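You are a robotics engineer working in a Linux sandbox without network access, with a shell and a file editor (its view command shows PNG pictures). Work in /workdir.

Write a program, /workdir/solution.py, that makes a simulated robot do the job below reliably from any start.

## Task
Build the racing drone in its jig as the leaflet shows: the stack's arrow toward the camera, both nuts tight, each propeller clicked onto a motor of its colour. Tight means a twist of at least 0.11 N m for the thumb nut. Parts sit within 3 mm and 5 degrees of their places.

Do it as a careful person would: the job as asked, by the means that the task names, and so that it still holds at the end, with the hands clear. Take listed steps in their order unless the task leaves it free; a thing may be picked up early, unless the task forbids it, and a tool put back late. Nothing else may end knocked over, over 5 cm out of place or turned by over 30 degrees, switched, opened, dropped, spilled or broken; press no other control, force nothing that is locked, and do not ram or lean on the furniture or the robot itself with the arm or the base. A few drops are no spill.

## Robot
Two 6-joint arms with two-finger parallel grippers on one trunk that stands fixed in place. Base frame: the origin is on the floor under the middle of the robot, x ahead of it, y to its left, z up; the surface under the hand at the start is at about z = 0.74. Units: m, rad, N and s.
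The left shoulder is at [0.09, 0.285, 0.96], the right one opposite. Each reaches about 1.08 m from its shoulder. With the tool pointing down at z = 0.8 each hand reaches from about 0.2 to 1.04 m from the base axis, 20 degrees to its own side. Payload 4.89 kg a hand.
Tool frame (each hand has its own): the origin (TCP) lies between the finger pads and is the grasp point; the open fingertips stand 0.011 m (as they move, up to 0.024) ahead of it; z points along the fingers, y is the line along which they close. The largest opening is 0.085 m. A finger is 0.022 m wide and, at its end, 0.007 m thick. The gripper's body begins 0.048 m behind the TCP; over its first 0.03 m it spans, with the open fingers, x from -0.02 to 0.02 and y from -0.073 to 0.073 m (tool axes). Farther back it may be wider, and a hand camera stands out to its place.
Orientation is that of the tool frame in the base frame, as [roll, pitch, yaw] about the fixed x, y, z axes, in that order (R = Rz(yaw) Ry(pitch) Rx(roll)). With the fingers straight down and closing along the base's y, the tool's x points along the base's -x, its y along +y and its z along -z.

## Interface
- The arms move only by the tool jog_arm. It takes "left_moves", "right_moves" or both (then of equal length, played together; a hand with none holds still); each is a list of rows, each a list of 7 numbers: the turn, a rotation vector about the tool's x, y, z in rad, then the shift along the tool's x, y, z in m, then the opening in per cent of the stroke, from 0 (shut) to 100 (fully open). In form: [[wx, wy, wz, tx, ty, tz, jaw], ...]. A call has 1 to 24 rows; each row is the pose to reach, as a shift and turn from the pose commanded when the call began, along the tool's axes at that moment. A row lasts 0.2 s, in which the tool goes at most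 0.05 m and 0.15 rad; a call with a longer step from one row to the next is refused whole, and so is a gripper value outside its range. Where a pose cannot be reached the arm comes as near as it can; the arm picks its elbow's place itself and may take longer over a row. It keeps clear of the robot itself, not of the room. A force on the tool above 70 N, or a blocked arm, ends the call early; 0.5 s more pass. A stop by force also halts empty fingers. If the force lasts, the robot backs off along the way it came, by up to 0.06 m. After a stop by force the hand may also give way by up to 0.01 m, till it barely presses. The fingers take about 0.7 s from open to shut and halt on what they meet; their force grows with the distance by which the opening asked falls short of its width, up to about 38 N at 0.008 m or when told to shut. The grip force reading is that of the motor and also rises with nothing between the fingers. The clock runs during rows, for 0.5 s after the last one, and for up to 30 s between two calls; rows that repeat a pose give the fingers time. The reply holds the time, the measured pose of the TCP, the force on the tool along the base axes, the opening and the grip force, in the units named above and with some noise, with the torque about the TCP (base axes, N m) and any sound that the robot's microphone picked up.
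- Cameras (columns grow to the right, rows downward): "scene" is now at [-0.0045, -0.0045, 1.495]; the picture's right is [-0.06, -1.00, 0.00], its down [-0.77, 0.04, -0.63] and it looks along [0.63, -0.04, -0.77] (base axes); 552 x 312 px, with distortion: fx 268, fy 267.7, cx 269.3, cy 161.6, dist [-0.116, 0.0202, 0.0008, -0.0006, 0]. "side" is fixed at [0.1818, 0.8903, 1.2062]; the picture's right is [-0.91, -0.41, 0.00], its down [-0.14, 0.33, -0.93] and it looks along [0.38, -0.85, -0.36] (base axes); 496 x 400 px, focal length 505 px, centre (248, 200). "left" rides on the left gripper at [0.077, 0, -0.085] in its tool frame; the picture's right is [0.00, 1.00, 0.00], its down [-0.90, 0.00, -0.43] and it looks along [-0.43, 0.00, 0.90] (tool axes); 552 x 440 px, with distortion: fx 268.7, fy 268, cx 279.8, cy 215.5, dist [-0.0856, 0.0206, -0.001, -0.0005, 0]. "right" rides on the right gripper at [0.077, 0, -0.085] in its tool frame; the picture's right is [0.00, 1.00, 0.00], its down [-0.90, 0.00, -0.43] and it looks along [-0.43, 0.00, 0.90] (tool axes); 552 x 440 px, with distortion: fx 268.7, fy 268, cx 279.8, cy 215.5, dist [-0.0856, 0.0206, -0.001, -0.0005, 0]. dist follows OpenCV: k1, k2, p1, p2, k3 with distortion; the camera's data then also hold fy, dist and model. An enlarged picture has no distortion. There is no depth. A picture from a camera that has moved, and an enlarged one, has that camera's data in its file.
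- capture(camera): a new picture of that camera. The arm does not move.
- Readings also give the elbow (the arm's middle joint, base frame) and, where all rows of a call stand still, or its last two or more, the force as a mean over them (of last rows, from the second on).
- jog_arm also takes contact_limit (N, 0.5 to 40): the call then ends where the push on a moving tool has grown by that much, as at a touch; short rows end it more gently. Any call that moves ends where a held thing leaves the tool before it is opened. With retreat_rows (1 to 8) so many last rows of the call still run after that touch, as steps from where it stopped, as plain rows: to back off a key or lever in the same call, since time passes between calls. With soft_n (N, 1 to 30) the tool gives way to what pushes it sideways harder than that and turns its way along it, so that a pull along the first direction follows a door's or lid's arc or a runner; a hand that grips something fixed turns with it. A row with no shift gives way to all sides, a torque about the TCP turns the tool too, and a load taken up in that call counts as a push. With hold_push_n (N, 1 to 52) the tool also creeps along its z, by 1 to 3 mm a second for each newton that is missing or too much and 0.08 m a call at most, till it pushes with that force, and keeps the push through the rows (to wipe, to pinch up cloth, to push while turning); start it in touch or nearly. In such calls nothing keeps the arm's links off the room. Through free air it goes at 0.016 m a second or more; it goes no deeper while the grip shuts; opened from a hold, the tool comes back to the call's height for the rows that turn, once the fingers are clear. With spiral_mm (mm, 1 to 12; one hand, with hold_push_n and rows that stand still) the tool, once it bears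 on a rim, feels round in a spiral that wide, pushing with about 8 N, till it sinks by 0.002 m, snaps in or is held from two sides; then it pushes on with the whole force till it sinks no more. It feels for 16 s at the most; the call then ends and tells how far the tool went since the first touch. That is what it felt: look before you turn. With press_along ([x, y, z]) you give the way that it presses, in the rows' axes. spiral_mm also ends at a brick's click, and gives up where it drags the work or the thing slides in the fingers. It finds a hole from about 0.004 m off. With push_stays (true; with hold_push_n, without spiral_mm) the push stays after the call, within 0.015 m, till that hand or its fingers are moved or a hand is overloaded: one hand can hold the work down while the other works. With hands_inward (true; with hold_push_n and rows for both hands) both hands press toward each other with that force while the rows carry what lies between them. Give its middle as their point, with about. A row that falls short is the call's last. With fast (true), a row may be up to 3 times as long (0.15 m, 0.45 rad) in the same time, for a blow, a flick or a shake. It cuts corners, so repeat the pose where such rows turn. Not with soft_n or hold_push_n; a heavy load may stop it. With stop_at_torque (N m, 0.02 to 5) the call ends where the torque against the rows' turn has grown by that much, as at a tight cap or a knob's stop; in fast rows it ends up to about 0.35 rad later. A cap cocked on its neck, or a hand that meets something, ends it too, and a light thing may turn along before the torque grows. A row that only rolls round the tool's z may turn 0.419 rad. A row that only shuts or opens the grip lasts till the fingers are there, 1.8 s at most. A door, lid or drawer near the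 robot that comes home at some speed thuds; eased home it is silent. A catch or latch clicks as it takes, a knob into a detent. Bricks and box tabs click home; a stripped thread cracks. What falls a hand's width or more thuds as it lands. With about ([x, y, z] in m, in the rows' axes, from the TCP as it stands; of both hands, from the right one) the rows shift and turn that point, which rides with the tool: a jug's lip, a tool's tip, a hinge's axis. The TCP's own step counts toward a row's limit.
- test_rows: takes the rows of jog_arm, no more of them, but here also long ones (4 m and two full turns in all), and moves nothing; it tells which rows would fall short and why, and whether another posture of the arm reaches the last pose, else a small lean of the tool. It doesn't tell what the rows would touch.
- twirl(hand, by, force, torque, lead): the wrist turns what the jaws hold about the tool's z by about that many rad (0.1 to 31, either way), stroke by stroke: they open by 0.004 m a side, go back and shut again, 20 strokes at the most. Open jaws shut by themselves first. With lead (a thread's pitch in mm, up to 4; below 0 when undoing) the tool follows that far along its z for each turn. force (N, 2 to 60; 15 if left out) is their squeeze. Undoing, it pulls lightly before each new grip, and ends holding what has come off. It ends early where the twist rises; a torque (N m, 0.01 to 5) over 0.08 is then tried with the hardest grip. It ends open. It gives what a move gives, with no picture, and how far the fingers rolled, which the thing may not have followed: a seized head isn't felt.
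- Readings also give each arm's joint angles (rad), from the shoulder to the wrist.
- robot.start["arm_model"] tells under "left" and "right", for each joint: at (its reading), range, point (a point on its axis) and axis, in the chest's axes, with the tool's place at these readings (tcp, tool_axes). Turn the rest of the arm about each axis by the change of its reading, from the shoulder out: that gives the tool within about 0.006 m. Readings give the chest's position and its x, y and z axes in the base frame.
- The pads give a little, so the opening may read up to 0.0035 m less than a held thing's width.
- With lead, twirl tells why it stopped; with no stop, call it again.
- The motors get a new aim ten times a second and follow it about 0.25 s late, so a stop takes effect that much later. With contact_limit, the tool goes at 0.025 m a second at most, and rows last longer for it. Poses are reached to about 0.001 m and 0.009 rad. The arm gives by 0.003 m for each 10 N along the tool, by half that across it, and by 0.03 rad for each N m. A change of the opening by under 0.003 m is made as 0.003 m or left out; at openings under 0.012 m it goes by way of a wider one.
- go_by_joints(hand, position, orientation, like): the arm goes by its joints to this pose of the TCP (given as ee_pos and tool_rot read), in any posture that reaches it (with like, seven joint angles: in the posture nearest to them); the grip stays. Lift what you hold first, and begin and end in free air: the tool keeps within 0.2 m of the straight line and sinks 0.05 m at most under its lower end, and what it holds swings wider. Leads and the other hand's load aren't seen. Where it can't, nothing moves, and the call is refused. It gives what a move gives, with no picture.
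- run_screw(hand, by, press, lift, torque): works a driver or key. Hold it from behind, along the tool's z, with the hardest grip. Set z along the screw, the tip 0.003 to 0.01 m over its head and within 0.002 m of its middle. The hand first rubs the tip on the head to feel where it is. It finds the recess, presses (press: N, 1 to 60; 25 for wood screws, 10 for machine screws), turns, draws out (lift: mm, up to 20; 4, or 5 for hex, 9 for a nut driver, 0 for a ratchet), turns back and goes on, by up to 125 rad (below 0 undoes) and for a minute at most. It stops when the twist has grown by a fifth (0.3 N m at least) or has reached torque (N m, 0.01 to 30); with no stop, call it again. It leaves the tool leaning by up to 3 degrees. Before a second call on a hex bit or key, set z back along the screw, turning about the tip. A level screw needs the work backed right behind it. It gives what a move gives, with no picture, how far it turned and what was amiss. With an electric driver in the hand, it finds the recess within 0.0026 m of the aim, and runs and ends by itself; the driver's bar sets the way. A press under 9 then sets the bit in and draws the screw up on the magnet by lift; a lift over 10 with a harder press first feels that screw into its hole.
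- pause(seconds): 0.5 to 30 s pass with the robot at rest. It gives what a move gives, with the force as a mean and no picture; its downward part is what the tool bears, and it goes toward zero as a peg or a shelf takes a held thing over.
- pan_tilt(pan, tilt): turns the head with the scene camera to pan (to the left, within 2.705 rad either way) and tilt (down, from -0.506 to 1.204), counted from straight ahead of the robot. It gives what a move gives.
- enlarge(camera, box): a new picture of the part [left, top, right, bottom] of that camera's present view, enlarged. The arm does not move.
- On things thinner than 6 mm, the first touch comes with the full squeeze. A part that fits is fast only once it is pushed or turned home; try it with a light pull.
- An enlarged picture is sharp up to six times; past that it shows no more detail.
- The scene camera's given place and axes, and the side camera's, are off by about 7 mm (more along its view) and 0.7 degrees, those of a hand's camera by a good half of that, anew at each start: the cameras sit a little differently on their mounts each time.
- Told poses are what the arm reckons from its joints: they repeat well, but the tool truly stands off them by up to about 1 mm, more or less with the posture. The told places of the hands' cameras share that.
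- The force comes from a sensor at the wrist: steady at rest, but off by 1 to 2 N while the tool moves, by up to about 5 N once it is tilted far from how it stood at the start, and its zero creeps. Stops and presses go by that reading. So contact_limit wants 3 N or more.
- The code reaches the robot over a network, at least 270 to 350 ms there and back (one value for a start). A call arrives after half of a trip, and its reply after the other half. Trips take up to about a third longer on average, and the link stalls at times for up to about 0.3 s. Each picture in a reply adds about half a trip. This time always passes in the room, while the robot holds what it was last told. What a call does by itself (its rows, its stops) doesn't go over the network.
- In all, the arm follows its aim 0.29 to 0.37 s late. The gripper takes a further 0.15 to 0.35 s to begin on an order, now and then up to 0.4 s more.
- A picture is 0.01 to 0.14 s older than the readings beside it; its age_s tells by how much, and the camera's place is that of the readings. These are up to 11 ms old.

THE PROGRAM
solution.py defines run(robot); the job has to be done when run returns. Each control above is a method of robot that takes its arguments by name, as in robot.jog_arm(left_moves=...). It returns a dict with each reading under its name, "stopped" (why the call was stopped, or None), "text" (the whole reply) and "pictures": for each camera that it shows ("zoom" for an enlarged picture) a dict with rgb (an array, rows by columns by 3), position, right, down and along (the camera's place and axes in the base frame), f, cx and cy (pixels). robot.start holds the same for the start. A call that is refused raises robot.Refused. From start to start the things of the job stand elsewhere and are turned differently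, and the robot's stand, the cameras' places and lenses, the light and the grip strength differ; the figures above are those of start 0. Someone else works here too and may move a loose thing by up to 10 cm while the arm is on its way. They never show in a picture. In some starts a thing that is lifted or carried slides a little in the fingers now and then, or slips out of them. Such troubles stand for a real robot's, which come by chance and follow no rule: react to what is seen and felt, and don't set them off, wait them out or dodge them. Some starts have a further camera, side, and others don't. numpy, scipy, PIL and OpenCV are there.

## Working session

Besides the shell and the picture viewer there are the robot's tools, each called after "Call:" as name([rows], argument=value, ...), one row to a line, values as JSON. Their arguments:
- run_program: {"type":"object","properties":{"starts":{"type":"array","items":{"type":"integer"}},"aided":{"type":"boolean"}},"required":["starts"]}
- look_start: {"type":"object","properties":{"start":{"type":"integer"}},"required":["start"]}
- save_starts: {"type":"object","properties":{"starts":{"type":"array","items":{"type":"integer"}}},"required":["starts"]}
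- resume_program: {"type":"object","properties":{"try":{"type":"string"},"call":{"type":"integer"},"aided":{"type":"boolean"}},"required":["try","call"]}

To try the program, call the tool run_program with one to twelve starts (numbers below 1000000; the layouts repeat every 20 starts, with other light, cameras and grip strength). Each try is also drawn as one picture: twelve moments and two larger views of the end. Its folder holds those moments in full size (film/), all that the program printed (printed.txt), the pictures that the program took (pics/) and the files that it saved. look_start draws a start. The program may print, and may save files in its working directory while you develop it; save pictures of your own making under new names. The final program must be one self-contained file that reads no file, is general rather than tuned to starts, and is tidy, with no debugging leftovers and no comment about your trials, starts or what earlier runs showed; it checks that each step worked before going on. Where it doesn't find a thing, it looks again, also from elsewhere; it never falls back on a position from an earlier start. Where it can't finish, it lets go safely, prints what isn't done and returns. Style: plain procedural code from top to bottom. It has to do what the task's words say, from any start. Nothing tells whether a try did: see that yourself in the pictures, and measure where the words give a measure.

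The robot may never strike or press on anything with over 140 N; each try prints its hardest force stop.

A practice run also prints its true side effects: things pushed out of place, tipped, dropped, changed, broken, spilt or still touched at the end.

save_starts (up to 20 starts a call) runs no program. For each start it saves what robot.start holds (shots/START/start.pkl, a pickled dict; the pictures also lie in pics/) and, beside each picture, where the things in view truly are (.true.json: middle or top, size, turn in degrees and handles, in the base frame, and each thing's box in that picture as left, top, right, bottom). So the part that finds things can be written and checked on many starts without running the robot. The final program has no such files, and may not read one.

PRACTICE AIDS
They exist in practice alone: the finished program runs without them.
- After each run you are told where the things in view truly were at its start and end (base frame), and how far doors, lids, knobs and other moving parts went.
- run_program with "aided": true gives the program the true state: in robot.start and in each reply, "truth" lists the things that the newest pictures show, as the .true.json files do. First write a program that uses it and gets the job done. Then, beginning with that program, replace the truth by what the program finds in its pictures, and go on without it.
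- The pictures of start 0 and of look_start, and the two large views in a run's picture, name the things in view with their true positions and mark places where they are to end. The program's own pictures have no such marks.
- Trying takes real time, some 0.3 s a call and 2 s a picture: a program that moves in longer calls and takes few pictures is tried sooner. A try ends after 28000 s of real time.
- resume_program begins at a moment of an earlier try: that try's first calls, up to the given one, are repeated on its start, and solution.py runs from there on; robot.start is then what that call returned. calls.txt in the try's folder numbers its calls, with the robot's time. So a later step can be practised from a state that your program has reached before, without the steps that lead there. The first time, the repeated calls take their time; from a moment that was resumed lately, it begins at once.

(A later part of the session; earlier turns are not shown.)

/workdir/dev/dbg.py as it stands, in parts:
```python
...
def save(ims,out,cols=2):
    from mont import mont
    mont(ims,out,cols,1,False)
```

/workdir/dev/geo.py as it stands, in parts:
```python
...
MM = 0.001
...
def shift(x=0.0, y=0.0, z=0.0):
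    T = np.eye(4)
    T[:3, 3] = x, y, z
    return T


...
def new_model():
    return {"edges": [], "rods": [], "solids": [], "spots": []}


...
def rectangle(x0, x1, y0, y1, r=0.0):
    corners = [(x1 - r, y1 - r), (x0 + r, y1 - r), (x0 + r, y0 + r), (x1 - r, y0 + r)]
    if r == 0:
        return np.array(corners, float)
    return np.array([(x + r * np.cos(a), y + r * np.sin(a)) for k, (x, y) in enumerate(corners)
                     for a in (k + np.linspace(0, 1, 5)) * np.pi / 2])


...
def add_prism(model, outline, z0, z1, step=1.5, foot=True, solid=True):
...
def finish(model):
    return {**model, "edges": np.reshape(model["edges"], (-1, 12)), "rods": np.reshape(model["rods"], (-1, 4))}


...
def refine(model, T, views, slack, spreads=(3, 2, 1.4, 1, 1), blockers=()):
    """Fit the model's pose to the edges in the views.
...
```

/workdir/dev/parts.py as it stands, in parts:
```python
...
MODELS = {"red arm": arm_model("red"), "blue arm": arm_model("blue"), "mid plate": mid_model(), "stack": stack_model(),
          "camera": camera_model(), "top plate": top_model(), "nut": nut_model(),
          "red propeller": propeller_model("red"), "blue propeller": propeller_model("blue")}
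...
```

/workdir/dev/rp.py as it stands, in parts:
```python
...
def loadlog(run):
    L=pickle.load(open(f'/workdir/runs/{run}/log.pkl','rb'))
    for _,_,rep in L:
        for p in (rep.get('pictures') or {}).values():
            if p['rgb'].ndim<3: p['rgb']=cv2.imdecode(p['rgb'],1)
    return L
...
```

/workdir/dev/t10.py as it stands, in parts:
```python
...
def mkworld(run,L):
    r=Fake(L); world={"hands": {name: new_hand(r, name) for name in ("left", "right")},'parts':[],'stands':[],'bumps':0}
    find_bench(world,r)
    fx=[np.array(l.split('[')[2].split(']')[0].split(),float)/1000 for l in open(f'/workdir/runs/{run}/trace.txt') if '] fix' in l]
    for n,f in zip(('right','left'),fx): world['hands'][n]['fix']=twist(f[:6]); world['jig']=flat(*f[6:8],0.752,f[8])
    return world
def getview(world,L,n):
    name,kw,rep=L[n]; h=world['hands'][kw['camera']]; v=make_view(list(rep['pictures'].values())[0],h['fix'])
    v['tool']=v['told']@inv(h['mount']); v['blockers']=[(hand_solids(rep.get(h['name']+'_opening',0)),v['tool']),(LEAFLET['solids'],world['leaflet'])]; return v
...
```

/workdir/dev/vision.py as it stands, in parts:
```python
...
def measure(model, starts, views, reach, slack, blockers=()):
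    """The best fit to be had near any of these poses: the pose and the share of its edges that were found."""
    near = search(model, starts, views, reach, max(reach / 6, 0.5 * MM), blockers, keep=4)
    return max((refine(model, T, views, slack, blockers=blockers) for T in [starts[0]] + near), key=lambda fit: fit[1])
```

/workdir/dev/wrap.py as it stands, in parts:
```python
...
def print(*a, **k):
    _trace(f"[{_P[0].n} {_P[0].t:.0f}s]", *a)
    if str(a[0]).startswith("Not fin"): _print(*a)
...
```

View /tmp/m1.png

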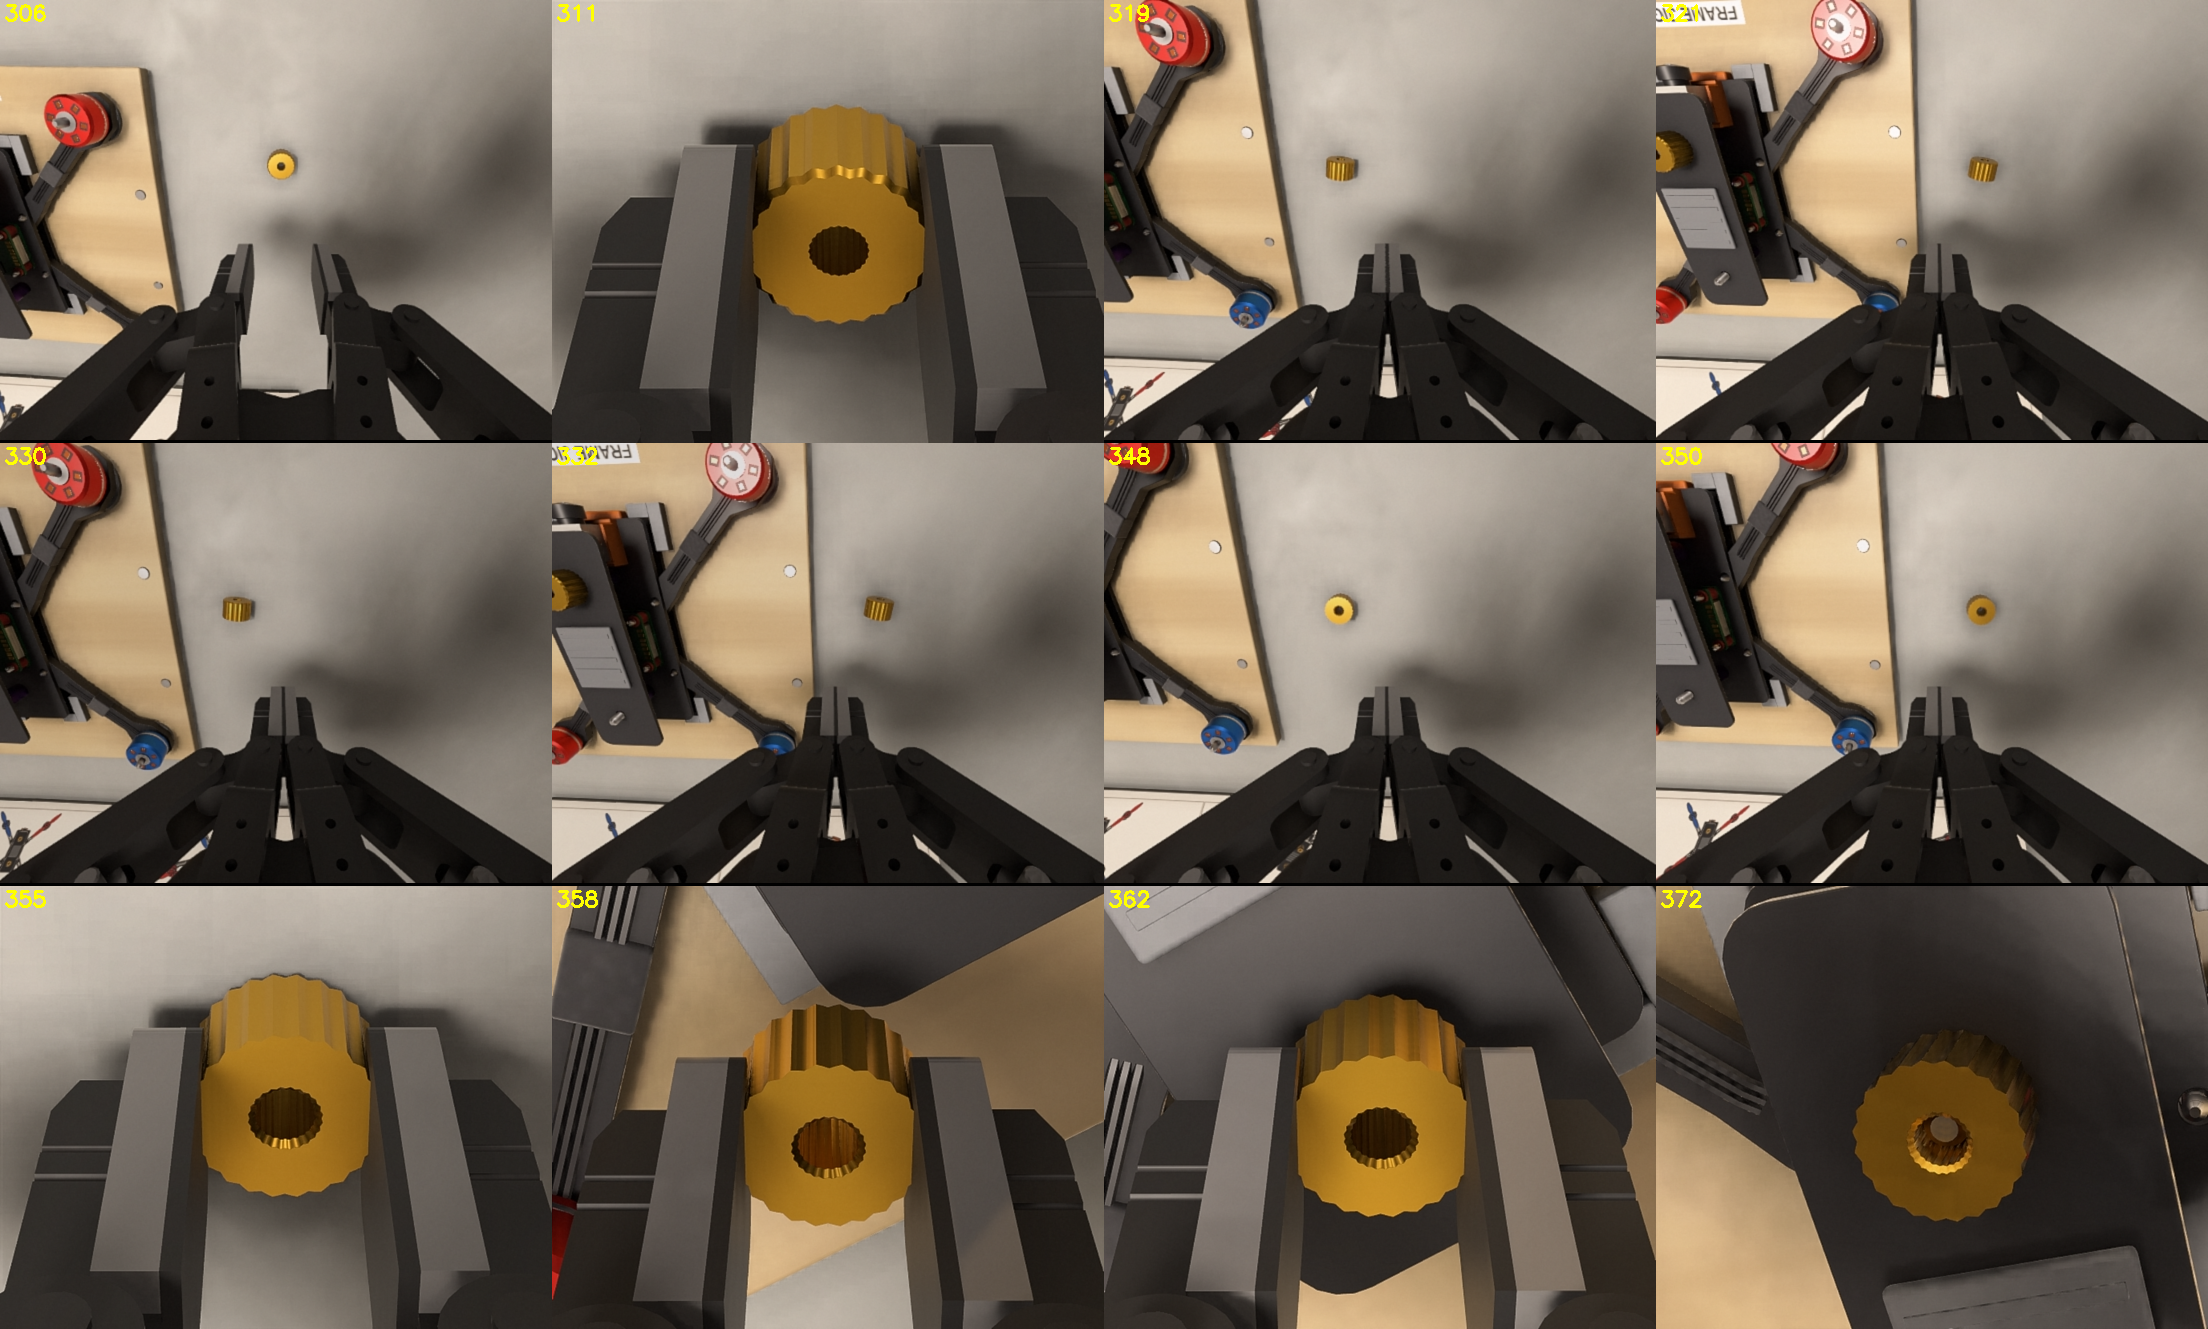

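```bash
cd /workdir/dev; cat vision.py seek.py; sed -n '/^def measure\b/,$p' geo.py
```

```text
from parts import *
# ---------------------------------------------------------------- finding things

HUES = {"red": (2, 16, 0.35), "blue": (213, 25, 0.35), "green": (130, 50, 0.2), "purple": (280, 35, 0.25),
        "orange": (24, 10, 0.55), "gold": (42, 12, 0.55), "wood": (38, 16, 0.2)}
YAWS = np.radians(np.arange(0, 360, 6))


def ramp(x, low, high):
    return np.clip((x - low) / (high - low), 0, 1)


def colour_map(view, colour):
    """How well each pixel shows this colour, from 0 to 1."""
    if colour.startswith("not "):
        return 1 - colour_map(view, colour[4:])
    if "hsv" not in view:
        image = cv2.GaussianBlur(view["rgb"].astype(np.float32), (0, 0), 0.6) + 1
        high, low = image.max(2), image.min(2)
        greyness = (high - low) / high + (high < 0.8 * np.median(high))
        white = np.median(image[greyness <= np.percentile(greyness, 30)], axis=0)
        gain = white.mean() / white
        view["hsv"] = cv2.split(cv2.cvtColor(image * np.where(image > 250, gain.max(), gain), cv2.COLOR_RGB2HSV))
        small = cv2.resize(np.minimum(view["hsv"][2], 255).astype(np.uint8), None, fx=0.25, fy=0.25)
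        view["ground"] = cv2.resize(cv2.medianBlur(small, 31), high.shape[::-1]) + np.float32(1)
    hue, saturation, value = view["hsv"]
    if colour == "dark":
        return ramp(value / np.maximum(view["ground"], 0.7 * np.median(view["ground"])), 0.8, 0.5) * ramp(saturation, 0.6, 0.4)
    if colour == "white":
        return ramp(value / view["ground"], 1.0, 1.15) * ramp(saturation, 0.3, 0.15)
    centre, width, least = HUES[colour]
    return (ramp(np.abs((hue - centre + 180) % 360 - 180), 1.3 * width, 0.7 * width)
            * ramp(saturation, least - 0.1, least + 0.1) * ramp(value * saturation, 8, 20) * view["masks"].get(colour, 1))


def colour_score(model, T, view):
    """How well the model's spots show their colours at this pose."""
    means = [cv2.remap(colour_map(view, colour), project(view, apply(T, points))[None].astype(np.float32), None,
                       cv2.INTER_LINEAR).mean() for colour, points in model["spots"]]
    return np.prod(np.add(means, 0.05) / 1.05) ** (1 / len(means))


def in_sight(model, T, view):
    """The share of the model's edges that the view's blockers leave in sight."""
    return len(visible_edges(model, T, view)[0]) / (len(visible_edges(model, T, {**view, "blockers": []})[0]) + 1)


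def candidates(model, view, level, area, yaws=YAWS, cell=2 * MM, least=0.45):
    """Level poses within area (x0, x1, y0, y1) at which the model's spots show their colours, best first."""
    rim = int(max(np.linalg.norm(points[:, :2], axis=1).max() for _, points in model["spots"]) / cell) + 2
    xs, ys = [np.arange(low - rim * cell, high + rim * cell, cell) for low, high in (area[:2], area[2:])]
    grid = np.stack(np.meshgrid(xs, ys, 0.0, indexing="ij"), -1)[:, :, 0]
    nx, ny = len(xs) - 2 * rim, len(ys) - 2 * rim
    blur = max(0.3, 0.4 * cell * view["K"][0, 0] / (view["T"][2, 3] - level))
    plans = [cv2.remap(cv2.GaussianBlur(colour_map(view, colour), (0, 0), blur),
                       project(view, grid + (0, 0, level + points[0, 2])).astype(np.float32), None, cv2.INTER_LINEAR)
             for colour, points in model["spots"]]
    best, best_yaw = np.zeros((nx, ny), np.float32), np.zeros((nx, ny))
    for yaw in yaws:
        score = 1
        for plan, (_, points) in zip(plans, model["spots"]):
            steps = np.round(apply(turn(z=yaw), points)[:, :2] / cell).astype(int) + rim
            score = score * (sum(plan[i:i + nx, j:j + ny] for i, j in steps) / len(steps) + 0.05) / 1.05
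        best_yaw[score > best] = yaw
        best = np.maximum(best, score)
    best **= 1 / len(plans)
    likely = best > least
    best[likely] *= ~covered(view, grid[rim:rim + nx, rim:rim + ny][likely] + (0, 0, level), margin=3 * MM)
    found = []
    while len(found) < 6 and best.max() > least:
        i, j = np.unravel_index(best.argmax(), best.shape)
        found.append(flat(xs[i + rim], ys[j + rim], level, best_yaw[i, j]))
        cv2.circle(best, (int(j), int(i)), 10, 0, -1)
    return found


def find(model, view, level, area, yaws=YAWS, cell=2 * MM):
    """The model's likely level poses in one view, as (score, pose) pairs; scores run from 0 to 1."""
    found = []
    for T in candidates(model, view, level, area, yaws, cell):
        if in_sight(model, T, view) > 0.6:
            T = search(model, turned(T, (-0.1, -0.05, 0, 0.05, 0.1)), [view], 3 * cell, cell / 2)[0]
            T, share = refine(model, T, [view], (1e-3, 1e-3, 0.1, 0.01, 0.01, 0.002), (1.5, 1))
            found.append((np.sqrt(share * colour_score(model, T, view)), T))
    return sorted(found, key=lambda item: -item[0])


def measure(model, starts, views, reach, slack, blockers=()):
    """The best fit to be had near any of these poses: the pose and the share of its edges that were found."""
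    near = search(model, starts, views, reach, max(reach / 6, 0.5 * MM), blockers, keep=4)
    return max((refine(model, T, views, slack, blockers=blockers) for T in [starts[0]] + near), key=lambda fit: fit[1])
from setup import *
# ---------------------------------------------------------------- finding a loose part again

SURE_SCORE = 0.78
MOST_CLOSE_LOOKS = 20
STEEP = [(0.45, 0), (-0.45, 0), (0, 0.45), (0, -0.45), (0.85, 0), (-0.85, 0)]


def go_and_watch(world, hand, target, yaw, aside=0.0):
    """Go where the target shows in front of the fingers, at this yaw if it can be had; returns whether the hand got there."""
    options = []
    for change in np.radians(np.arange(-160, 181, 20)):
        for back in (0, 0.015, 0.03, 0.05, 0.07, 0.09):
            T = tool_pose(*target[:2], cruising_height(world, hand), yaw + change) @ shift(-back, aside)
            if abs(wrist_angle(hand, T)) < WRIST_RANGE:
                options.append((abs(change) + 20 * abs(back - 0.03) + 150 * max(0, crowding(hand, T) - 0.01), T))
    for _, T in sorted(options, key=lambda option: option[0]):
        if leaflet_room(world, apply(T, hand_points(0.07)[::5])) > 0.01:
            return travel(world, hand, T) in (None, "out of reach")
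    return False


def look_twice(world, hand, target, yaw, points=None):
    """Views of the target from two places a little to either side, as far as the hand can get there."""
    return [look(world, hand, points, 15 * MM) for aside in (0.03, -0.03) if go_and_watch(world, hand, target, yaw, aside)]


def solid_blockers(world, part):
    """What may hide a loose part: the jig and all that is built in it."""
    return obstacles(world)[:1] + [(other["model"]["solids"], other["T"]) for other in world["parts"]
                                   if other["placed"] and other is not part]


def track(world, part, view):
    """Update the pose of a part that still lies as it did; returns whether it does."""
    T, share = measure(part["model"], turned(part["T"], (0, -0.04, 0.04)), [view], 5 * MM,
                       (2e-3, 2e-3, 0.05, 0.005, 0.005, 0.1 * MM), solid_blockers(world, part))
    score = np.sqrt(share * colour_score(part["model"], T, view))
    print("track", part["kind"], round(score, 2), round(share, 2), untwist(T).round(4))  # dev
    if score > SURE_SCORE:
        part["T"] = T
    return score > SURE_SCORE


def mask_twins(world, part, view):
    """Keep the other parts of this one's colour, whose places are known, from showing that colour in the view."""
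    colour, mask = part["model"]["spots"][0][0], np.ones(view["rgb"].shape[:2], np.float32)
    for other in lying_parts(world):
        for its_colour, points in other["model"]["spots"][:1]:
            if its_colour == colour and other is not part and other["sure"]:
                for point in apply(other["T"], points):
                    radius = 8 * MM * view["K"][0, 0] / np.linalg.norm(point - view["T"][:3, 3])
                    cv2.circle(mask, np.clip(project(view, point), -999, 9999).round().astype(int).tolist(), round(radius), 0, -1)
    view["masks"] = {colour: mask}


def hunches(world, part, views, area, rises, least=0.0):
    """Rough poses at which the part's colours show in all the views, best first."""
    for view in views:
        mask_twins(world, part, view)
    found = [(np.mean([colour_score(guise, T, view) for view in views]), T) for guise in guises(part) for height in rises
             for T in candidates(guise, views[0], table_level(world) + height, area, least=0.3)]
    return distinct(part, [T for score, T in sorted(found, key=lambda item: -item[0]) if score > least], 0.014)


def pose_score(world, part, T, share, views):
    """How sure a fit is. It has to be in sight and rest on something; the fewer colours bear it out, the more doubt."""
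    floating = (lowest_of(part, T) > table_level(world) + 0.022
                and clearance(outline(part, T), obstacles(world, part)) > 6 * MM)
    if floating or np.mean([in_sight(part["model"], T, view) for view in views]) < 0.5:
        return 0.0
    spots = spots_at(part, T)
    doubt = 0.02 * (tilt_of(T) > 0.6) + 0.12 * (part["sort"] == "camera" and len(spots) < 3)
    return np.sqrt(share * np.mean([colour_score({"spots": spots}, T, view) for view in views])) - doubt


def fit_freely(world, part, hunch, views, tilts):
    """Try every way in which the part may lie near this rough pose, tilted by these rolls and pitches.

    Returns (score, pose) pairs.
    """
    model, blockers, fits = part["model"], solid_blockers(world, part), []
    to_core, eye = shift(*np.multiply(part["core"], -MM)), views[0]["T"][:3, 3]
    slack = (0.1, 0.1, 0.1, 0.005, 0.005, 0.005)
    yaws = YAWS[::2] if part["sort"] in ("camera", "nut", "stack") else np.arange(-0.4, 0.41, 0.05)
    for lie in lies_of(part):
        for tilt in tilts:
            starts = [flat(*core_of(part, hunch), yaw_of(hunch) + yaw) @ turn(*tilt) @ lie @ to_core for yaw in yaws]
            for T in search(model, starts, views[:1], 8 * MM, 1.6 * MM, blockers, keep=2 if len(tilts) == 1 else 1):
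                centre = core_of(part, T)
                starts = [shift(*centre + (eye - centre) * rise / (eye - centre)[2]) @ turn(roll, pitch) @ shift(*-centre) @ T
                          for rise in np.arange(-9, 10, 3) * MM for roll in (0, -0.16, 0.16) for pitch in (0, -0.16, 0.16)]
                fits += [refine(model, S, views, slack, blockers=blockers)
                         for S in search(model, starts, views, 3 * MM, 1.5 * MM, blockers, keep=2)]
    fits.sort(key=lambda fit: -pose_score(world, part, *fit, views))
    best = [refine(model, T, views, slack, blockers=blockers) for T, _ in fits[:4]]
    return [(pose_score(world, part, T, share, views), T) for T, share in best]


def locate(world, part, views, target):
    """Update the part's pose from two views of the target's surroundings; returns whether it shows there."""
    if len(views) < 2:
        return False
    fits, rough = [(0, None)], hunches(world, part, views, around(target, 0.09), np.arange(0, 0.06, 0.008))
    for tilts, most, low, high in (([(0, 0)], 3, 0, 0.86), (STEEP, 2, 0.45, SURE_SCORE)):
        for hunch in rough[:most]:
            if low <= max(score for score, _ in fits) < high:
                fits += fit_freely(world, part, hunch, views, tilts)
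    score, T = max(fits, key=lambda fit: fit[0])
    print("locate", part["kind"], sorted(round(float(s), 2) for s, _ in fits)[-4:], T is None or untwist(T).round(4))  # dev
    if score < 0.7:
        return False
    if tilt_of(T) < (0.4 if part["sort"] == "nut" else 0.03):
        T = flat(*T[:3, 3], yaw_of(T))
    height = lowest_of(part, T) - table_level(world)
    if height < 2 * MM:
        sight = np.mean([view["T"][:3, 3] for view in views], axis=0) - core_of(part, T)
        T = shift(*-height * sight / sight[2]) @ T
    part.update(T=T, sure=True, fresh=True)
    return True


def middle_of(part):
    points = outline(part, part["T"])
    return (points.min(0) + points.max(0)) / 2


def seek(world, part):
    """Look for a part that is not where it was: first round that place, then over the whole bench."""
    places = [(name, place) for place in SWEEP for name in world["hands"]]
    if part["T"] is not None:
        x, y, _ = apply(inv(world["jig"]), middle_of(part))
        name = "left" if y > 0 else "right"
        near = [(name, (min(x + dx, 0.15), abs(y) + dy)) for dx, dy in ((0, 0), (0.1, 0.06), (-0.07, -0.06))]
        places = near + sorted(places, key=lambda item: item[0] != name)
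    tried = []
    for name, place in places:
        hand = use(world, name)
        view = sweep(world, hand, [place])[0]
        poses = hunches(world, part, [view], seen_area(world, view, table_level(world)), (0.003, 0.018), 0.5)[:3]
        if not tried and part["T"] is not None:
            poses.insert(1, part["T"])
        for T in poses:
            target = middle_of({**part, "T": T})
            visits = sum(np.linalg.norm(target - old) < 0.03 for old in tried)
            if visits < 2 and len(tried) < MOST_CLOSE_LOOKS:
                tried.append(target)
                if locate(world, part, look_twice(world, hand, target, 1.5 * hand["side"] * visits), target):
                    return
    raise OutOfReach(f"the {part['kind']} was not found")
```

```bash
cd /workdir/runs; for d in 013_* 014_* 016_*; do awk -v d=$d '/take nut/{n=1} /take [^n]/{n=0} n&&/lowered to/{printf "%s ", $5} END{print d}' $d/trace.txt; done
```

```text
5.3 013_start1
013_start12
5.0 4.7 013_start13
5.2 5.2 013_start15
4.9 5.1 013_start2
4.9 5.3 013_start3
5.2 5.5 013_start4
5.3 5.0 013_start5
5.4 5.3 013_start7
4.9 5.3 013_start8
5.1 5.1 014_start0
014_start10
5.2 5.1 014_start11
5.0 5.1 014_start14
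1.8 5.4 014_start16
8.4 5.8 6.1 014_start17
014_start18
8.9 6.7 10.1 6.8 014_start19
014_start21
6.1 5.1 014_start32
014_start6
8.7 1.9 014_start9
5.1 5.4 016_start40
5.3 5.5 016_start41
5.2 5.3 016_start46
5.2 4.9 016_start49
5.1 5.1 016_start50
5.1 5.2 016_start51
5.1 1.1 016_start52
7.4 5.3 5.1 016_start54
8.2 5.0 4.8 016_start56
4.8 5.0 016_start57
5.0 5.0 016_start58
4.8 6.6 016_start59
```

```bash
cd /workdir/dev; for s in 014_start16 014_start9; do echo == $s; n=$(grep -n "lowered to 1\.[89]" ../runs/$s/trace.txt | awk -F: '{print $1}' | while read l; do sed -n "1,${l}p" ../runs/$s/trace.txt | grep "take " | tail -1 | grep -q "take nut" && echo $l; done); sed -n "$((n-8)),$((n+14))p" ../runs/$s/trace.txt | sed 's/  */ /g' | cut -c1-170; done
```

```text
== 014_start16
[365 765s] in hand [0.64, 0.65, 0.71] 0.64 [ 0.1 -0.6 -0. -0. -0. 0. ] open 0.018
[366 765s] anchor top plate 0.94 [-0.3 -0.5 -2.2 0.1 0.3 0. ]
[366 765s] anchor bottom plate 1.0 [-0. -0.2 -0.7 -0.2 -0.1 -0. ]
[369 770s] in hand [0.64, 0.66, 0.68] 0.64 [-0.2 -0.6 -0. -0. 0. 0. ] open 0.018
[369 770s] miss [[0.27, 0.58, -0.17]] tilt 0.002
[370 772s] miss [[0.17, 0.68, -0.07]] tilt 0.002
[371 774s] miss [[0.07, -0.32, -0.27]] tilt 0.002
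[372] jog_arm: stopped in row 11 (right hand): the force on the tool changed by as much as was asked; the commanded pose now lies on the row's line, as far along as the t
[372 777s] lowered to 1.8 [-0.2 0. 0.4] open 0.018
[373] jog_arm: the right tool went since the first touch: [-0.0022, 0.0003, -0.0007] | stopped in row 2 (right hand): it sank and bears again, or is held from two sides; 
[374] twirl: fingers rolled: 6.004 | strokes: 4
[379 819s] anchor top plate 0.88 [ -0.1 -0.2 -13.9 1.2 -0.3 0. ]
[379 819s] anchor bottom plate 0.0 [ 0. 0. -13.9 -1.2 0.3 0. ]
[379 819s] seated? nut 0.49 [[-0.4, -1.0, 1.8]] [ 0.01 -0.009 -0.025]
[379 819s] done: nut
[382 824s] track nut 0.97 0.94 [ 0. -0. -1.3613 0.5897 -0.1511 0.74 ]
[383 824s] take nut right cost 0.0 gap 0.005 [-0. -0. 0. -0. -0. 0.029] [ 0.5897 -0.1511 0.7692]
[387 832s] in hand [0.89, 0.86, 0.9] 0.89 [-0.1 0.2 -0. -0.5 -0.2 0. ] open 0.0168
[390 838s] in hand [0.95, 0.96, 0.95] 0.95 [ 0.3 -0.3 -0. -0. 0. 0. ] open 0.0168
[391 838s] anchor top plate 0.98 [-0.6 0.6 5. -0.2 -0.8 0. ]
[391 838s] anchor bottom plate 0.83 [ 0.1 0. 5.6 0.3 0.9 -0. ]
[394 843s] in hand [0.91, 0.92, 0.92] 0.91 [ 0.2 -0.6 -0. -0. 0. 0. ] open 0.0168
[394 843s] miss [[0.17, -0.32, 0.74]] tilt 0.002
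== 014_start9
[908 1978s] anchor bottom plate 0.92 [-0. -0. 1.2 0.4 -1.2 0. ]
[911 1983s] in hand [0.56, 0.59, 0.65] 0.56 [ 0.7 -0.2 -0. -0. -0.1 0.1] open 0.0178
[911 1983s] miss [[1.23, 0.04, 0.17]] tilt 0.004
[912 1985s] miss [[0.23, -0.25, 0.25]] tilt 0.009
[913] jog_arm: stopped in row 6 (left hand): the force on the tool changed by as much as was asked; the commanded pose now lies on the row's line, as far along as the too
[913 1987s] lowered to 8.7 [-0.2 -0.1 -1.1] open 0.0178
[914 1990s] wiggled [ 0.4431 -0.0885 0.8218] [-0.6 0.4 2.4]
[916] jog_arm: stopped in row 4 (left hand): the force on the tool changed by as much as was asked; the commanded pose now lies on the row's line, as far along as the too
[916 1993s] lowered to 1.9 [ 0.3 -0.2 -0.4] open 0.0178
[917] jog_arm: the left tool went since the first touch: [-0.0026, 0.0003, -0.0009] | stopped in row 2 (left hand): it sank and bears again, or is held from two sides; th
[918] twirl: fingers rolled: 6.004 | strokes: 4
Traceback (most recent call last):
 File "solution.py", line 1799, in run
 try: _run(_P[0])
 ~~~~^^^^^^^
 File "solution.py", line 1758, in run
 build(world)
 ~~~~~^^^^^^^
 File "solution.py", line 1748, in build
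 fit(world, "nut", [top, bottom], shift(x * MM, 0, 40.2 * MM))
 ~~~^^^^^^^^^^^^^^^^^^^^^^^^^^^^^^^^^^^^^^^^^^^^^^^^^^^^^^^^^^
 File "solution.py", line 1734, in fit
 make_fast(world, hand, part, anchors, offset)
```

```bash
cd /workdir/dev; grep -n "^def " geo.py motion.py setup.py | cut -d: -f3- | tr '\n' ';' | cut -c1-3500; echo; sed -n '/^def visible_edges/,$p' geo.py
```

```text
def shift(x=0.0, y=0.0, z=0.0):;def twist(v):;def untwist(T):;def turn(x=0.0, y=0.0, z=0.0):;def flat(x, y, z, yaw):;def turned(T, angles):;def at_height(T, z):;def inv(T):;def apply(T, points):;def wrap(angle):;def yaw_of(T):;def tilt_of(T):;def new_model():;def ring(x, y, r, n=24):;def rectangle(x0, x1, y0, y1, r=0.0):;def add_line(model, a, b, face1, face2, step):;def sides_of(outline):;def add_mark(model, outline, z, step=1.5):;def add_solid(model, outline, z0, z1):;def add_prism(model, outline, z0, z1, step=1.5, foot=True, solid=True):;def add_rod(model, x, y, r, z0, z1, step=1.5):;def add_cylinder(model, x, y, r, z0, z1, n=32, foot=True):;def add_pin(model, x, y, r, z0, z1, tip, cone):;def add_spots(model, colour, points, z):;def finish(model):;def project(view, points):;def on_plane(view, pixels, z):;def hidden(eye, points, solids, margin):;def covered(view, points, blockers=(), margin=0.3 * MM):;def visible_edges(model, T, view, blockers=(), most=5000):;def edge_pixels(view, T, points, along):;def edge_steps(view, pixels, normals, reach):;def match_edges(view, pixels, normals, spread):;def make_view(picture, fix=np.eye(4), blockers=()):;def slope_maps(view, blur):;def search(model, starts, views, reach, step, blockers=(), keep=1):;def refine(model, T, views, slack, spreads=(3, 2, 1.4, 1, 1), blockers=()):;def tool_pose(x, y, z, yaw):;def fingertip(opening):;def hand_boxes(opening):;def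 hand_solids(opening):;def hand_points(opening):;def clearance(points, obstacles):;def new_hand(robot, name):;def give_up_hold(hand, pose):;def take_readings(hand, reply):;def crowding(hand, T):;def wrist_middle(hand, T):;def wrist_angle(hand, T):;def between(hand, A, B, step=0.045):;def through(hand, goals, step=0.045):;def rows_for(hand, poses):;def reaches(hand, T):;def jog(hand, poses, **options):;def go(hand, *goals, step=0.045, **options):;def set_opening(hand, opening):;def grip(hand, opening):;def table_level(world):;def lying_parts(world):;def obstacles(world, but=None):;def leaflet_room(world, points):;def moving_points(hand):;def cruising_height(world, hand):;def passing_heights(world, hand, poses):;def route(world, hand, goal, back):;def travel(world, hand, goal):;def rise(world, hand):;def park(world, hand):;def use(world, name):;def look(world, hand, points=None, margin=8 * MM):;def around(point, reach):;def find_bench(world, robot):;def calibrate(world, hand):;def sweep(world, hand, places):;def seen_area(world, view, level):;def distinct(part, poses, apart):;def survey(world):;

def visible_edges(model, T, view, blockers=(), most=5000):
    """Points and directions, in the model's frame, of its edges that this view can see."""
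    eye = apply(inv(T), view["T"][:3, 3])
    edges, rods = model["edges"], model["rods"]
    sight = eye - edges[:, :3]
    sight /= np.linalg.norm(sight, axis=1, keepdims=True)
    edges = edges[np.maximum((sight * edges[:, 6:9]).sum(1), (sight * edges[:, 9:]).sum(1)) > 0.12]
    points, along = [edges[:, :3]], [edges[:, 3:6]]
    sight = eye - rods[:, :3]
    reach = np.linalg.norm(sight[:, :2], axis=1)
    aslant = reach > np.maximum(0.15 * np.abs(sight[:, 2]), 1.5 * rods[:, 3])
    for side in (-1, 1):
        a = np.arctan2(sight[aslant, 1], sight[aslant, 0]) + side * np.arccos(rods[aslant, 3] / reach[aslant])
        points.append(rods[aslant, :3] + rods[aslant, 3:] * np.c_[np.cos(a), np.sin(a), 0 * a])
        along.append(np.tile([0.0, 0.0, 1.0], (len(a), 1)))
    stride = max(1, sum(map(len, points)) // most)
    points, along = np.vstack(points)[::stride], np.vstack(along)[::stride]
    world = apply(T, points)
    pixels = project(view, world)
    keep = ((pixels > 4) & (pixels < np.array(view["rgb"].shape[1::-1]) - 5)).all(1)
    keep &= ~hidden(eye, points, model["solids"], -0.2 * MM) & ~covered(view, world, blockers)
    return points[keep], along[keep]


def edge_pixels(view, T, points, along):
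    """The edges in the picture: their pixels and unit normals."""
    pixels = project(view, apply(T, points))
    d = project(view, apply(T, points + along * 0.1 * MM)) - pixels
    return pixels, np.c_[-d[:, 1], d[:, 0]] / (np.linalg.norm(d, axis=1, keepdims=True) + 1e-9)


def edge_steps(view, pixels, normals, reach):
    """Colour steps across each edge within reach pixels: their offsets and strengths (0 where none)."""
    s = np.arange(-reach - 1.5, reach + 1.6, 0.5)
    profile = 0
    for aside in (-1.0, 0.0, 1.0):
        at = pixels[:, None] + normals[:, None] * s[None, :, None] + aside * normals[:, None, ::-1] * (1, -1)
        profile = profile + cv2.remap(view["image"], at.astype(np.float32), None, cv2.INTER_LINEAR,
                                      borderMode=cv2.BORDER_REPLICATE) / 3
    step = np.sqrt(((profile[:, 4:] - profile[:, :-4]) ** 2).mean(2))
    before, here, after = step[:, :-2], step[:, 1:-1], step[:, 2:]
    peak = (here >= before) & (here > after)
    offset = s[3:-3] + 0.25 * (before - after) / np.minimum(before - 2 * here + after, -1e-6) * peak
    return offset, np.where(peak, here, 0)


def match_edges(view, pixels, normals, spread):
    """For each edge point the likeliest colour step: its offset and a weight from 0 to 1."""
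    offset, strength = edge_steps(view, pixels, normals, np.ceil(2.5 * spread))
    clear = strength ** 2 / (strength ** 2 + view["grain"] ** 2) * (strength > 0.5 * view["grain"])
    liking = clear * (strength / (strength.max(1, keepdims=True) + 1e-6)) ** 0.7 * np.exp(-0.5 * (offset / spread) ** 2)
    best = np.arange(len(pixels)), liking.argmax(1)
    return offset[best], clear[best]


def make_view(picture, fix=np.eye(4), blockers=()):
    told = shift(*picture["position"])
    told[:3, :3] = Rotation.from_matrix(np.c_[picture["right"], picture["down"], picture["along"]]).as_matrix()
    K = np.array([[picture["f"], 0, picture["cx"] - 0.5], [0, picture.get("fy", picture["f"]), picture["cy"] - 0.5], [0, 0, 1]])
    image = cv2.GaussianBlur(255 * (picture["rgb"].astype(np.float32) / 255) ** 0.65, (0, 0), 0.6)
    grain = 4 + 3 * np.median(np.abs(image[:, 2:] - image[:, :-2]))
    return {"rgb": picture["rgb"], "image": image, "grain": grain, "told": told, "T": told @ fix, "K": K,
            "dist": np.array(picture.get("dist", np.zeros(5)), float), "blockers": list(blockers), "masks": {}}


def slope_maps(view, blur):
    """Gradient direction (as a doubled angle) and saturating strength of the picture at this blur."""
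    image = cv2.GaussianBlur(view["image"], (0, 0), blur)
    gx, gy = cv2.Sobel(image, -1, 1, 0) / 4, cv2.Sobel(image, -1, 0, 1) / 4
    c, s, power = (gx * gx - gy * gy).mean(2), (2 * gx * gy).mean(2), (gx * gx + gy * gy).mean(2)
    size = np.sqrt(power) + 1e-6
    gain = size / (size + 2.5 * view["grain"] / (1 + blur)) / (power + 1e-6)
    return c * gain, s * gain


def search(model, starts, views, reach, step, blockers=(), keep=1):
    """Slide each start pose over a level grid; returns the poses whose edges agree best with the views."""
    scales = [view["K"][0, 0] / np.linalg.norm(starts[0][:3, 3] - view["T"][:3, 3]) for view in views]
    maps = [slope_maps(view, max(0.5, 0.45 * step * scale)) for view, scale in zip(views, scales)]
    axis = np.arange(-round(reach / step), round(reach / step) + 1) * step
    grid = np.array([(x, y, 0) for x in axis for y in axis])
    found = []
    for T in starts:
        total, count = np.zeros(len(grid)), 10
        for view, (cos2, sin2) in zip(views, maps):
            points, along = visible_edges(model, T, view, blockers, 250)
            if len(points):
                _, n = edge_pixels(view, T, points, along)
                at = project(view, apply(T, points)[None] + grid[:, None]).astype(np.float32)
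                agree = (cv2.remap(cos2, at, None, cv2.INTER_LINEAR) * (n[:, 0] ** 2 - n[:, 1] ** 2)
                         + cv2.remap(sin2, at, None, cv2.INTER_LINEAR) * 2 * n[:, 0] * n[:, 1])
                total, count = total + np.maximum(agree, -0.1).sum(1), count + len(points)
        found.append((total.max() / count, shift(*grid[total.argmax()]) @ T))
    return [T for _, T in sorted(found, key=lambda item: -item[0])[:keep]]


def refine(model, T, views, slack, spreads=(3, 2, 1.4, 1, 1), blockers=()):
    """Fit the model's pose to the edges in the views.

    slack is how far the pose may plausibly differ from T (rad and m, in the model's axes).
    Returns the pose and the share of its visible edges that were found.
    """
    prior = T
    stiff = np.diag(1 / np.array(slack, float) ** 2)
    nudges = [twist(v) for v in np.eye(6) * 1e-5]
    share = 0.0
    for spread in spreads:
        seen = [(view, *visible_edges(model, T, view, blockers)) for view in views]
        seen = [item for item in seen if len(item[1])]
        count = sum(len(item[1]) for item in seen)
        if count < 12:
            return T, 0.0
        for _ in range(3):
            H, g, hits = stiff.copy(), -stiff @ untwist(inv(prior) @ T), 0.0
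            for view, points, along in seen:
                pixels, normals = edge_pixels(view, T, points, along)
                unit = max(1, 0.25 * MM * view["K"][0, 0] / np.linalg.norm(apply(T, points[0]) - view["T"][:3, 3]))
                offset, clear = match_edges(view, pixels, normals, spread * unit)
                J = np.stack([((project(view, apply(T @ d, points)) - pixels) * normals).sum(1) for d in nudges], 1) / 1e-5
                weight = clear / (1 + (offset / (0.7 * spread * unit)) ** 2) ** 2 / (spread * unit) ** 2
                H += J.T @ (J * weight[:, None])
                g += J.T @ (weight * offset)
                hits += ((np.abs(offset) < unit) & (clear > 0.4)).sum()
            T = T @ twist(np.linalg.solve(H, g))
            share = hits / count
    return T, share
```

```bash
cd /workdir/dev; cat t10.py rp.py; sed -n '/^def look\b/,/^def around/p' motion.py setup.py; sed -n '/^def give_up_hold/,/^def crowding/p;/^def jog/,/^def table_level/p' motion.py; python3 - <<'E'
from rp import *
for r,n in (('014_start16',374),('014_start9',918)):
    L=loadlog(r); print(L[n][1], L[n][2]['stopped'])
E
```

```text
# offline check of locate on the fallen camera
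from rp import *
import build as B, time, re
B.build(['geo','parts','vision','motion','setup','seek','pick','job'],False,'/tmp/sol_final.py')
G={}; exec(open('/tmp/sol_final.py').read(),G); globals().update({k:v for k,v in G.items() if not k.startswith('__')})
def mkworld(run,L):
    r=Fake(L); world={"hands": {name: new_hand(r, name) for name in ("left", "right")},'parts':[],'stands':[],'bumps':0}
    find_bench(world,r)
    fx=[np.array(l.split('[')[2].split(']')[0].split(),float)/1000 for l in open(f'/workdir/runs/{run}/trace.txt') if '] fix' in l]
    for n,f in zip(('right','left'),fx): world['hands'][n]['fix']=twist(f[:6]); world['jig']=flat(*f[6:8],0.752,f[8])
    return world
def getview(world,L,n):
    name,kw,rep=L[n]; h=world['hands'][kw['camera']]; v=make_view(list(rep['pictures'].values())[0],h['fix'])
    v['tool']=v['told']@inv(h['mount']); v['blockers']=[(hand_solids(rep.get(h['name']+'_opening',0)),v['tool']),(LEAFLET['solids'],world['leaflet'])]; return v
if __name__=='__main__':
  for run,cases in (('012_start10',[((114,116),(0.545,0.295)),((134,136),(0.5625,0.283)),((139,141),(0.5625,0.283)),((204,206),(0.75,-0.19)),((152,),None)]),('012_start6',[((38,40),0),((43,45),0),((78,80),0),((94,96),0),((58,60),0)]),('012_start0',[((89,),None)])):
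    L=loadlog(run); w=mkworld(run,L)
    for ns,tg in cases:
        vs=[getview(w,L,n) for n in ns]; p=new_part('camera',None); t=time.time()
        if tg is None:
            hs=hunches(w,p,vs,seen_area(w,vs[0],0.74),(0.003,0.018),0.5); print(run,ns,'hunches',[(T[:3,3].round(3).tolist(),round(float(max(colour_score(g,T,vs[0]) for g in guises(p))),2)) for T in hs[:5]]); continue
        if tg==0: tg=(vs[0]['tool']@shift(0.03,-0.03))[:2,3]
        fits=[]
        for h in hunches(w,p,vs,around(tg,0.09),np.arange(0,0.06,0.008))[:1]: fits+=fit_freely(w,p,h,vs,[(0,0)])
        print(run,ns,[(round(float(s),2),T[2,:3].round(1).tolist(),round(float(lowest_of(p,T)),3)) for s,T in fits],round(time.time()-t))
from dbg import *
import importlib.util,sys
def loadlog(run):
    L=pickle.load(open(f'/workdir/runs/{run}/log.pkl','rb'))
    for _,_,rep in L:
        for p in (rep.get('pictures') or {}).values():
            if p['rgb'].ndim<3: p['rgb']=cv2.imdecode(p['rgb'],1)
    return L
class Done(Exception): pass
class Fake:
    class Refused(Exception): pass
    def __init__(s,L): s.L=L; s.start=L[0][2]; s.n=0
    def __getattr__(s,name):
        if name.startswith('__'): raise AttributeError
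        def call(**kw):
            s.n+=1
            if s.n>=len(s.L): raise Done('end of log')
            if s.L[s.n][0]!=name: raise Done(f'call {s.n}: {name} vs logged {s.L[s.n][0]}')
            return s.L[s.n][2]
        return call
def look(world, hand, points=None, margin=8 * MM):
    """A view from the hand's camera: all of it, or enlarged round these points."""
    if points is None:
        picture = hand["robot"].capture(camera=hand["name"])["pictures"][hand["name"]]
    else:
        lens = {"T": hand["pose"] @ hand["mount"] @ hand["fix"], "K": hand["K"], "dist": hand["dist"]}
        pixels = np.clip(project(lens, np.vstack([points + d for d in np.vstack([np.eye(3), -np.eye(3)]) * margin])), 0, hand["size"])
        size = hand["size"] * np.clip((np.ptp(pixels, axis=0) / hand["size"]).max(), 1 / 5, 1)
        corner = np.clip((pixels.min(0) + pixels.max(0) - size) / 2, 0, hand["size"] - size)
        picture = hand["robot"].enlarge(camera=hand["name"], box=[*map(float, corner), *map(float, corner + size)])["pictures"]["zoom"]
    view = make_view(picture, hand["fix"])
    view["tool"] = view["told"] @ inv(hand["mount"])
    view["blockers"] = [(hand_solids(hand["opening"]), view["tool"]), (LEAFLET["solids"], world["leaflet"])]
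    return view
from motion import *
from scipy.optimize import least_squares
# ---------------------------------------------------------------- getting to know the bench

TABLE_HEIGHT = 0.74
JIG_YAWS = np.radians(np.arange(-42, 43, 6))


def around(point, reach):
def give_up_hold(hand, pose):
    """The hand no longer holds its part, which is near where it was at this pose of the tool."""
    hand["held"].update(T=pose @ hand["in hand"], sure=False)
    hand["held"] = None


def take_readings(hand, reply):
    name, before = hand["name"], hand["pose"]
    hand["pose"] = shift(*reply[name + "_ee_pos"])
    hand["pose"][:3, :3] = Rotation.from_euler("xyz", reply[name + "_tool_rot"]).as_matrix()
    hand["opening"], hand["force"] = reply[name + "_opening"], np.array(reply[name + "_ft_force"])
    hand["clicked"] |= any(word in str(reply.get("heard")) for word in ("snap", "click"))
    if hand["held"] and f"({name} hand): the held thing left" in (reply["stopped"] or ""):
        print("SLIPPED", hand["held"]["kind"], hand["pose"][:3, 3], hand["opening"])  # dev
        give_up_hold(hand, hand["pose"])
    elif hand["held"] and hand["opening"] < 2 * MM:
        print("GONE", hand["held"]["kind"], hand["pose"][:3, 3], hand["opening"])  # dev
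        give_up_hold(hand, before)


def crowding(hand, T):
def jog(hand, poses, **options):
    """Play the poses as rows. Returns why the hand did not get to the end, or None."""
    for first in range(0, len(poses), 24):
        batch = poses[first:first + 24]
        reply = hand["robot"].jog_arm(**rows_for(hand, batch), **options)
        take_readings(hand, reply)
        if "spiral_mm" in options or "left the tool" in (reply["stopped"] or ""):
            hand["aim"] = hand["pose"]
            return reply["stopped"]
        if "hold_push_n" in options:
            batch = [at_height(T, hand["pose"][2, 3] - GIVE * max(0, hand["force"][2])) for T in batch]
        if reply["stopped"]:
            line = [T for A, B in zip([hand["aim"]] + batch, batch) for T in between(hand, A, B, 0.3 * MM)]
            hand["aim"] = min(line, key=lambda T: np.linalg.norm(untwist(inv(T) @ hand["pose"]) * (.1, .1, .1, 1, 1, 1)))
            return reply["stopped"]
        hand["aim"] = batch[-1]
        miss = untwist(inv(hand["aim"]) @ hand["pose"])
        turned_by, off_by = np.linalg.norm(miss[:3]), np.linalg.norm(miss[3:]) - 1.2 * GIVE * np.linalg.norm(hand["force"])
        if turned_by > 0.03 or off_by > 2 * MM:
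            print("RESYNC", (miss * 1000).round(1), hand["force"])  # dev
            hand["aim"] = hand["pose"]
            if turned_by > 0.05 or off_by > 6 * MM:
                return "out of reach"
    return None


def go(hand, *goals, step=0.045, **options):
    return jog(hand, through(hand, list(goals), step), **options)


def set_opening(hand, opening):
    """The opening for the rows to come."""
    hand["jaw"] = float(np.clip(100 * (opening + 0.4 * MM) / STROKE, 0, 100)) if opening > 0 else 0.0


def grip(hand, opening):
    set_opening(hand, opening)
    return jog(hand, [hand["aim"]])


def table_level(world):
{'hand': 'right', 'by': 6, 'force': 15, 'torque': 0.16, 'lead': 0.8} None
{'hand': 'left', 'by': 6, 'force': 15, 'torque': 0.16, 'lead': 0.8} None
```

```bash
cd /workdir/dev; cat > t14.py <<'E'
from t10 import *
import glob,os
def pad():
    m=new_model(); add_prism(m, rectangle(-18.9, 18.9, -15.9, 15.9), 2.4, 4.4, 2, foot=False); return finish(m)
PAD=pad(); ims=[]
for d in sorted(glob.glob('/workdir/runs/01[346]_*')):
    run=os.path.basename(d); ls=[l for l in open(d+'/trace.txt') if 'seated? top' in l]
    if not ls: continue
    L=loadlog(run); w=mkworld(run,L)
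    for l in ls:
        n=int(l[1:].split()[0]); ns=[k for k in range(n-4,n+1) if L[k][0]=='enlarge']
        vs=[getview(w,L,k) for k in ns]
        T,s=measure(MODELS['top plate'],[w['jig']@shift(z=37.8*MM)],vs,4*MM,(0.03,0.03,0.03,3*MM,3*MM,3*MM))
        p=measure(PAD,[T],vs,1*MM,(1e-3,1e-3,0.01,MM,MM,MM))[1]
        print(run,n,round(s,2),'pad',round(p,2),[round(refine(PAD,T,[v],(1e-3,1e-3,1e-3,.3*MM,.3*MM,.3*MM),(1,))[1],2) for v in vs],flush=True)
        if p<0.65: ims+=[v['rgb'] for v in vs]
if ims: save(ims[:8],'/tmp/m1.png',4)
E
python3 t14.py
```

```text
013_start1 248 0.78 pad 1.0 [np.float64(1.0), np.float64(1.0)]
013_start13 254 0.74 pad 0.99 [np.float64(1.0), np.float64(1.0)]
013_start15 240 0.76 pad 1.0 [np.float64(1.0), np.float64(1.0)]
013_start2 262 0.74 pad 0.99 [np.float64(1.0), np.float64(0.99)]
013_start3 246 0.74 pad 1.0 [np.float64(1.0), np.float64(1.0)]
013_start4 246 0.84 pad 1.0 [np.float64(1.0), np.float64(1.0)]
013_start5 302 0.81 pad 1.0 [np.float64(1.0), np.float64(1.0)]
013_start7 258 0.8 pad 1.0 [np.float64(1.0), np.float64(1.0)]
013_start8 255 0.62 pad 0.78 [np.float64(1.0), np.float64(0.86)]
014_start0 283 0.77 pad 0.88 [np.float64(1.0), np.float64(1.0)]
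014_start11 298 0.66 pad 0.89 [np.float64(0.99), np.float64(1.0)]
014_start14 342 0.8 pad 0.99 [np.float64(1.0), np.float64(1.0)]
014_start16 334 0.78 pad 0.91 [np.float64(1.0), np.float64(1.0)]
014_start17 278 0.83 pad 1.0 [np.float64(1.0), np.float64(1.0)]
014_start19 318 0.83 pad 1.0 [np.float64(1.0), np.float64(1.0)]
014_start32 507 0.82 pad 1.0 [np.float64(1.0), np.float64(1.0)]
014_start9 873 0.74 pad 0.97 [np.float64(1.0), np.float64(1.0)]
016_start40 233 0.74 pad 1.0 [np.float64(1.0), np.float64(1.0)]
016_start41 231 0.78 pad 1.0 [np.float64(1.0), np.float64(1.0)]
016_start46 240 0.81 pad 1.0 [np.float64(1.0), np.float64(1.0)]
016_start49 225 0.82 pad 1.0 [np.float64(1.0), np.float64(1.0)]
016_start50 255 0.77 pad 0.99 [np.float64(0.99), np.float64(1.0)]
016_start51 227 0.72 pad 1.0 [np.float64(1.0), np.float64(1.0)]
016_start52 273 0.75 pad 1.0 [np.float64(1.0), np.float64(1.0)]
016_start54 222 0.7 pad 0.96 [np.float64(0.99), np.float64(1.0)]
016_start56 318 0.73 pad 0.89 [np.float64(0.93), np.float64(1.0)]
016_start57 234 0.75 pad 1.0 [np.float64(1.0), np.float64(1.0)]
016_start58 227 0.71 pad 0.96 [np.float64(1.0), np.float64(0.94)]
016_start59 263 0.77 pad 1.0 [np.float64(1.0), np.float64(1.0)]
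```

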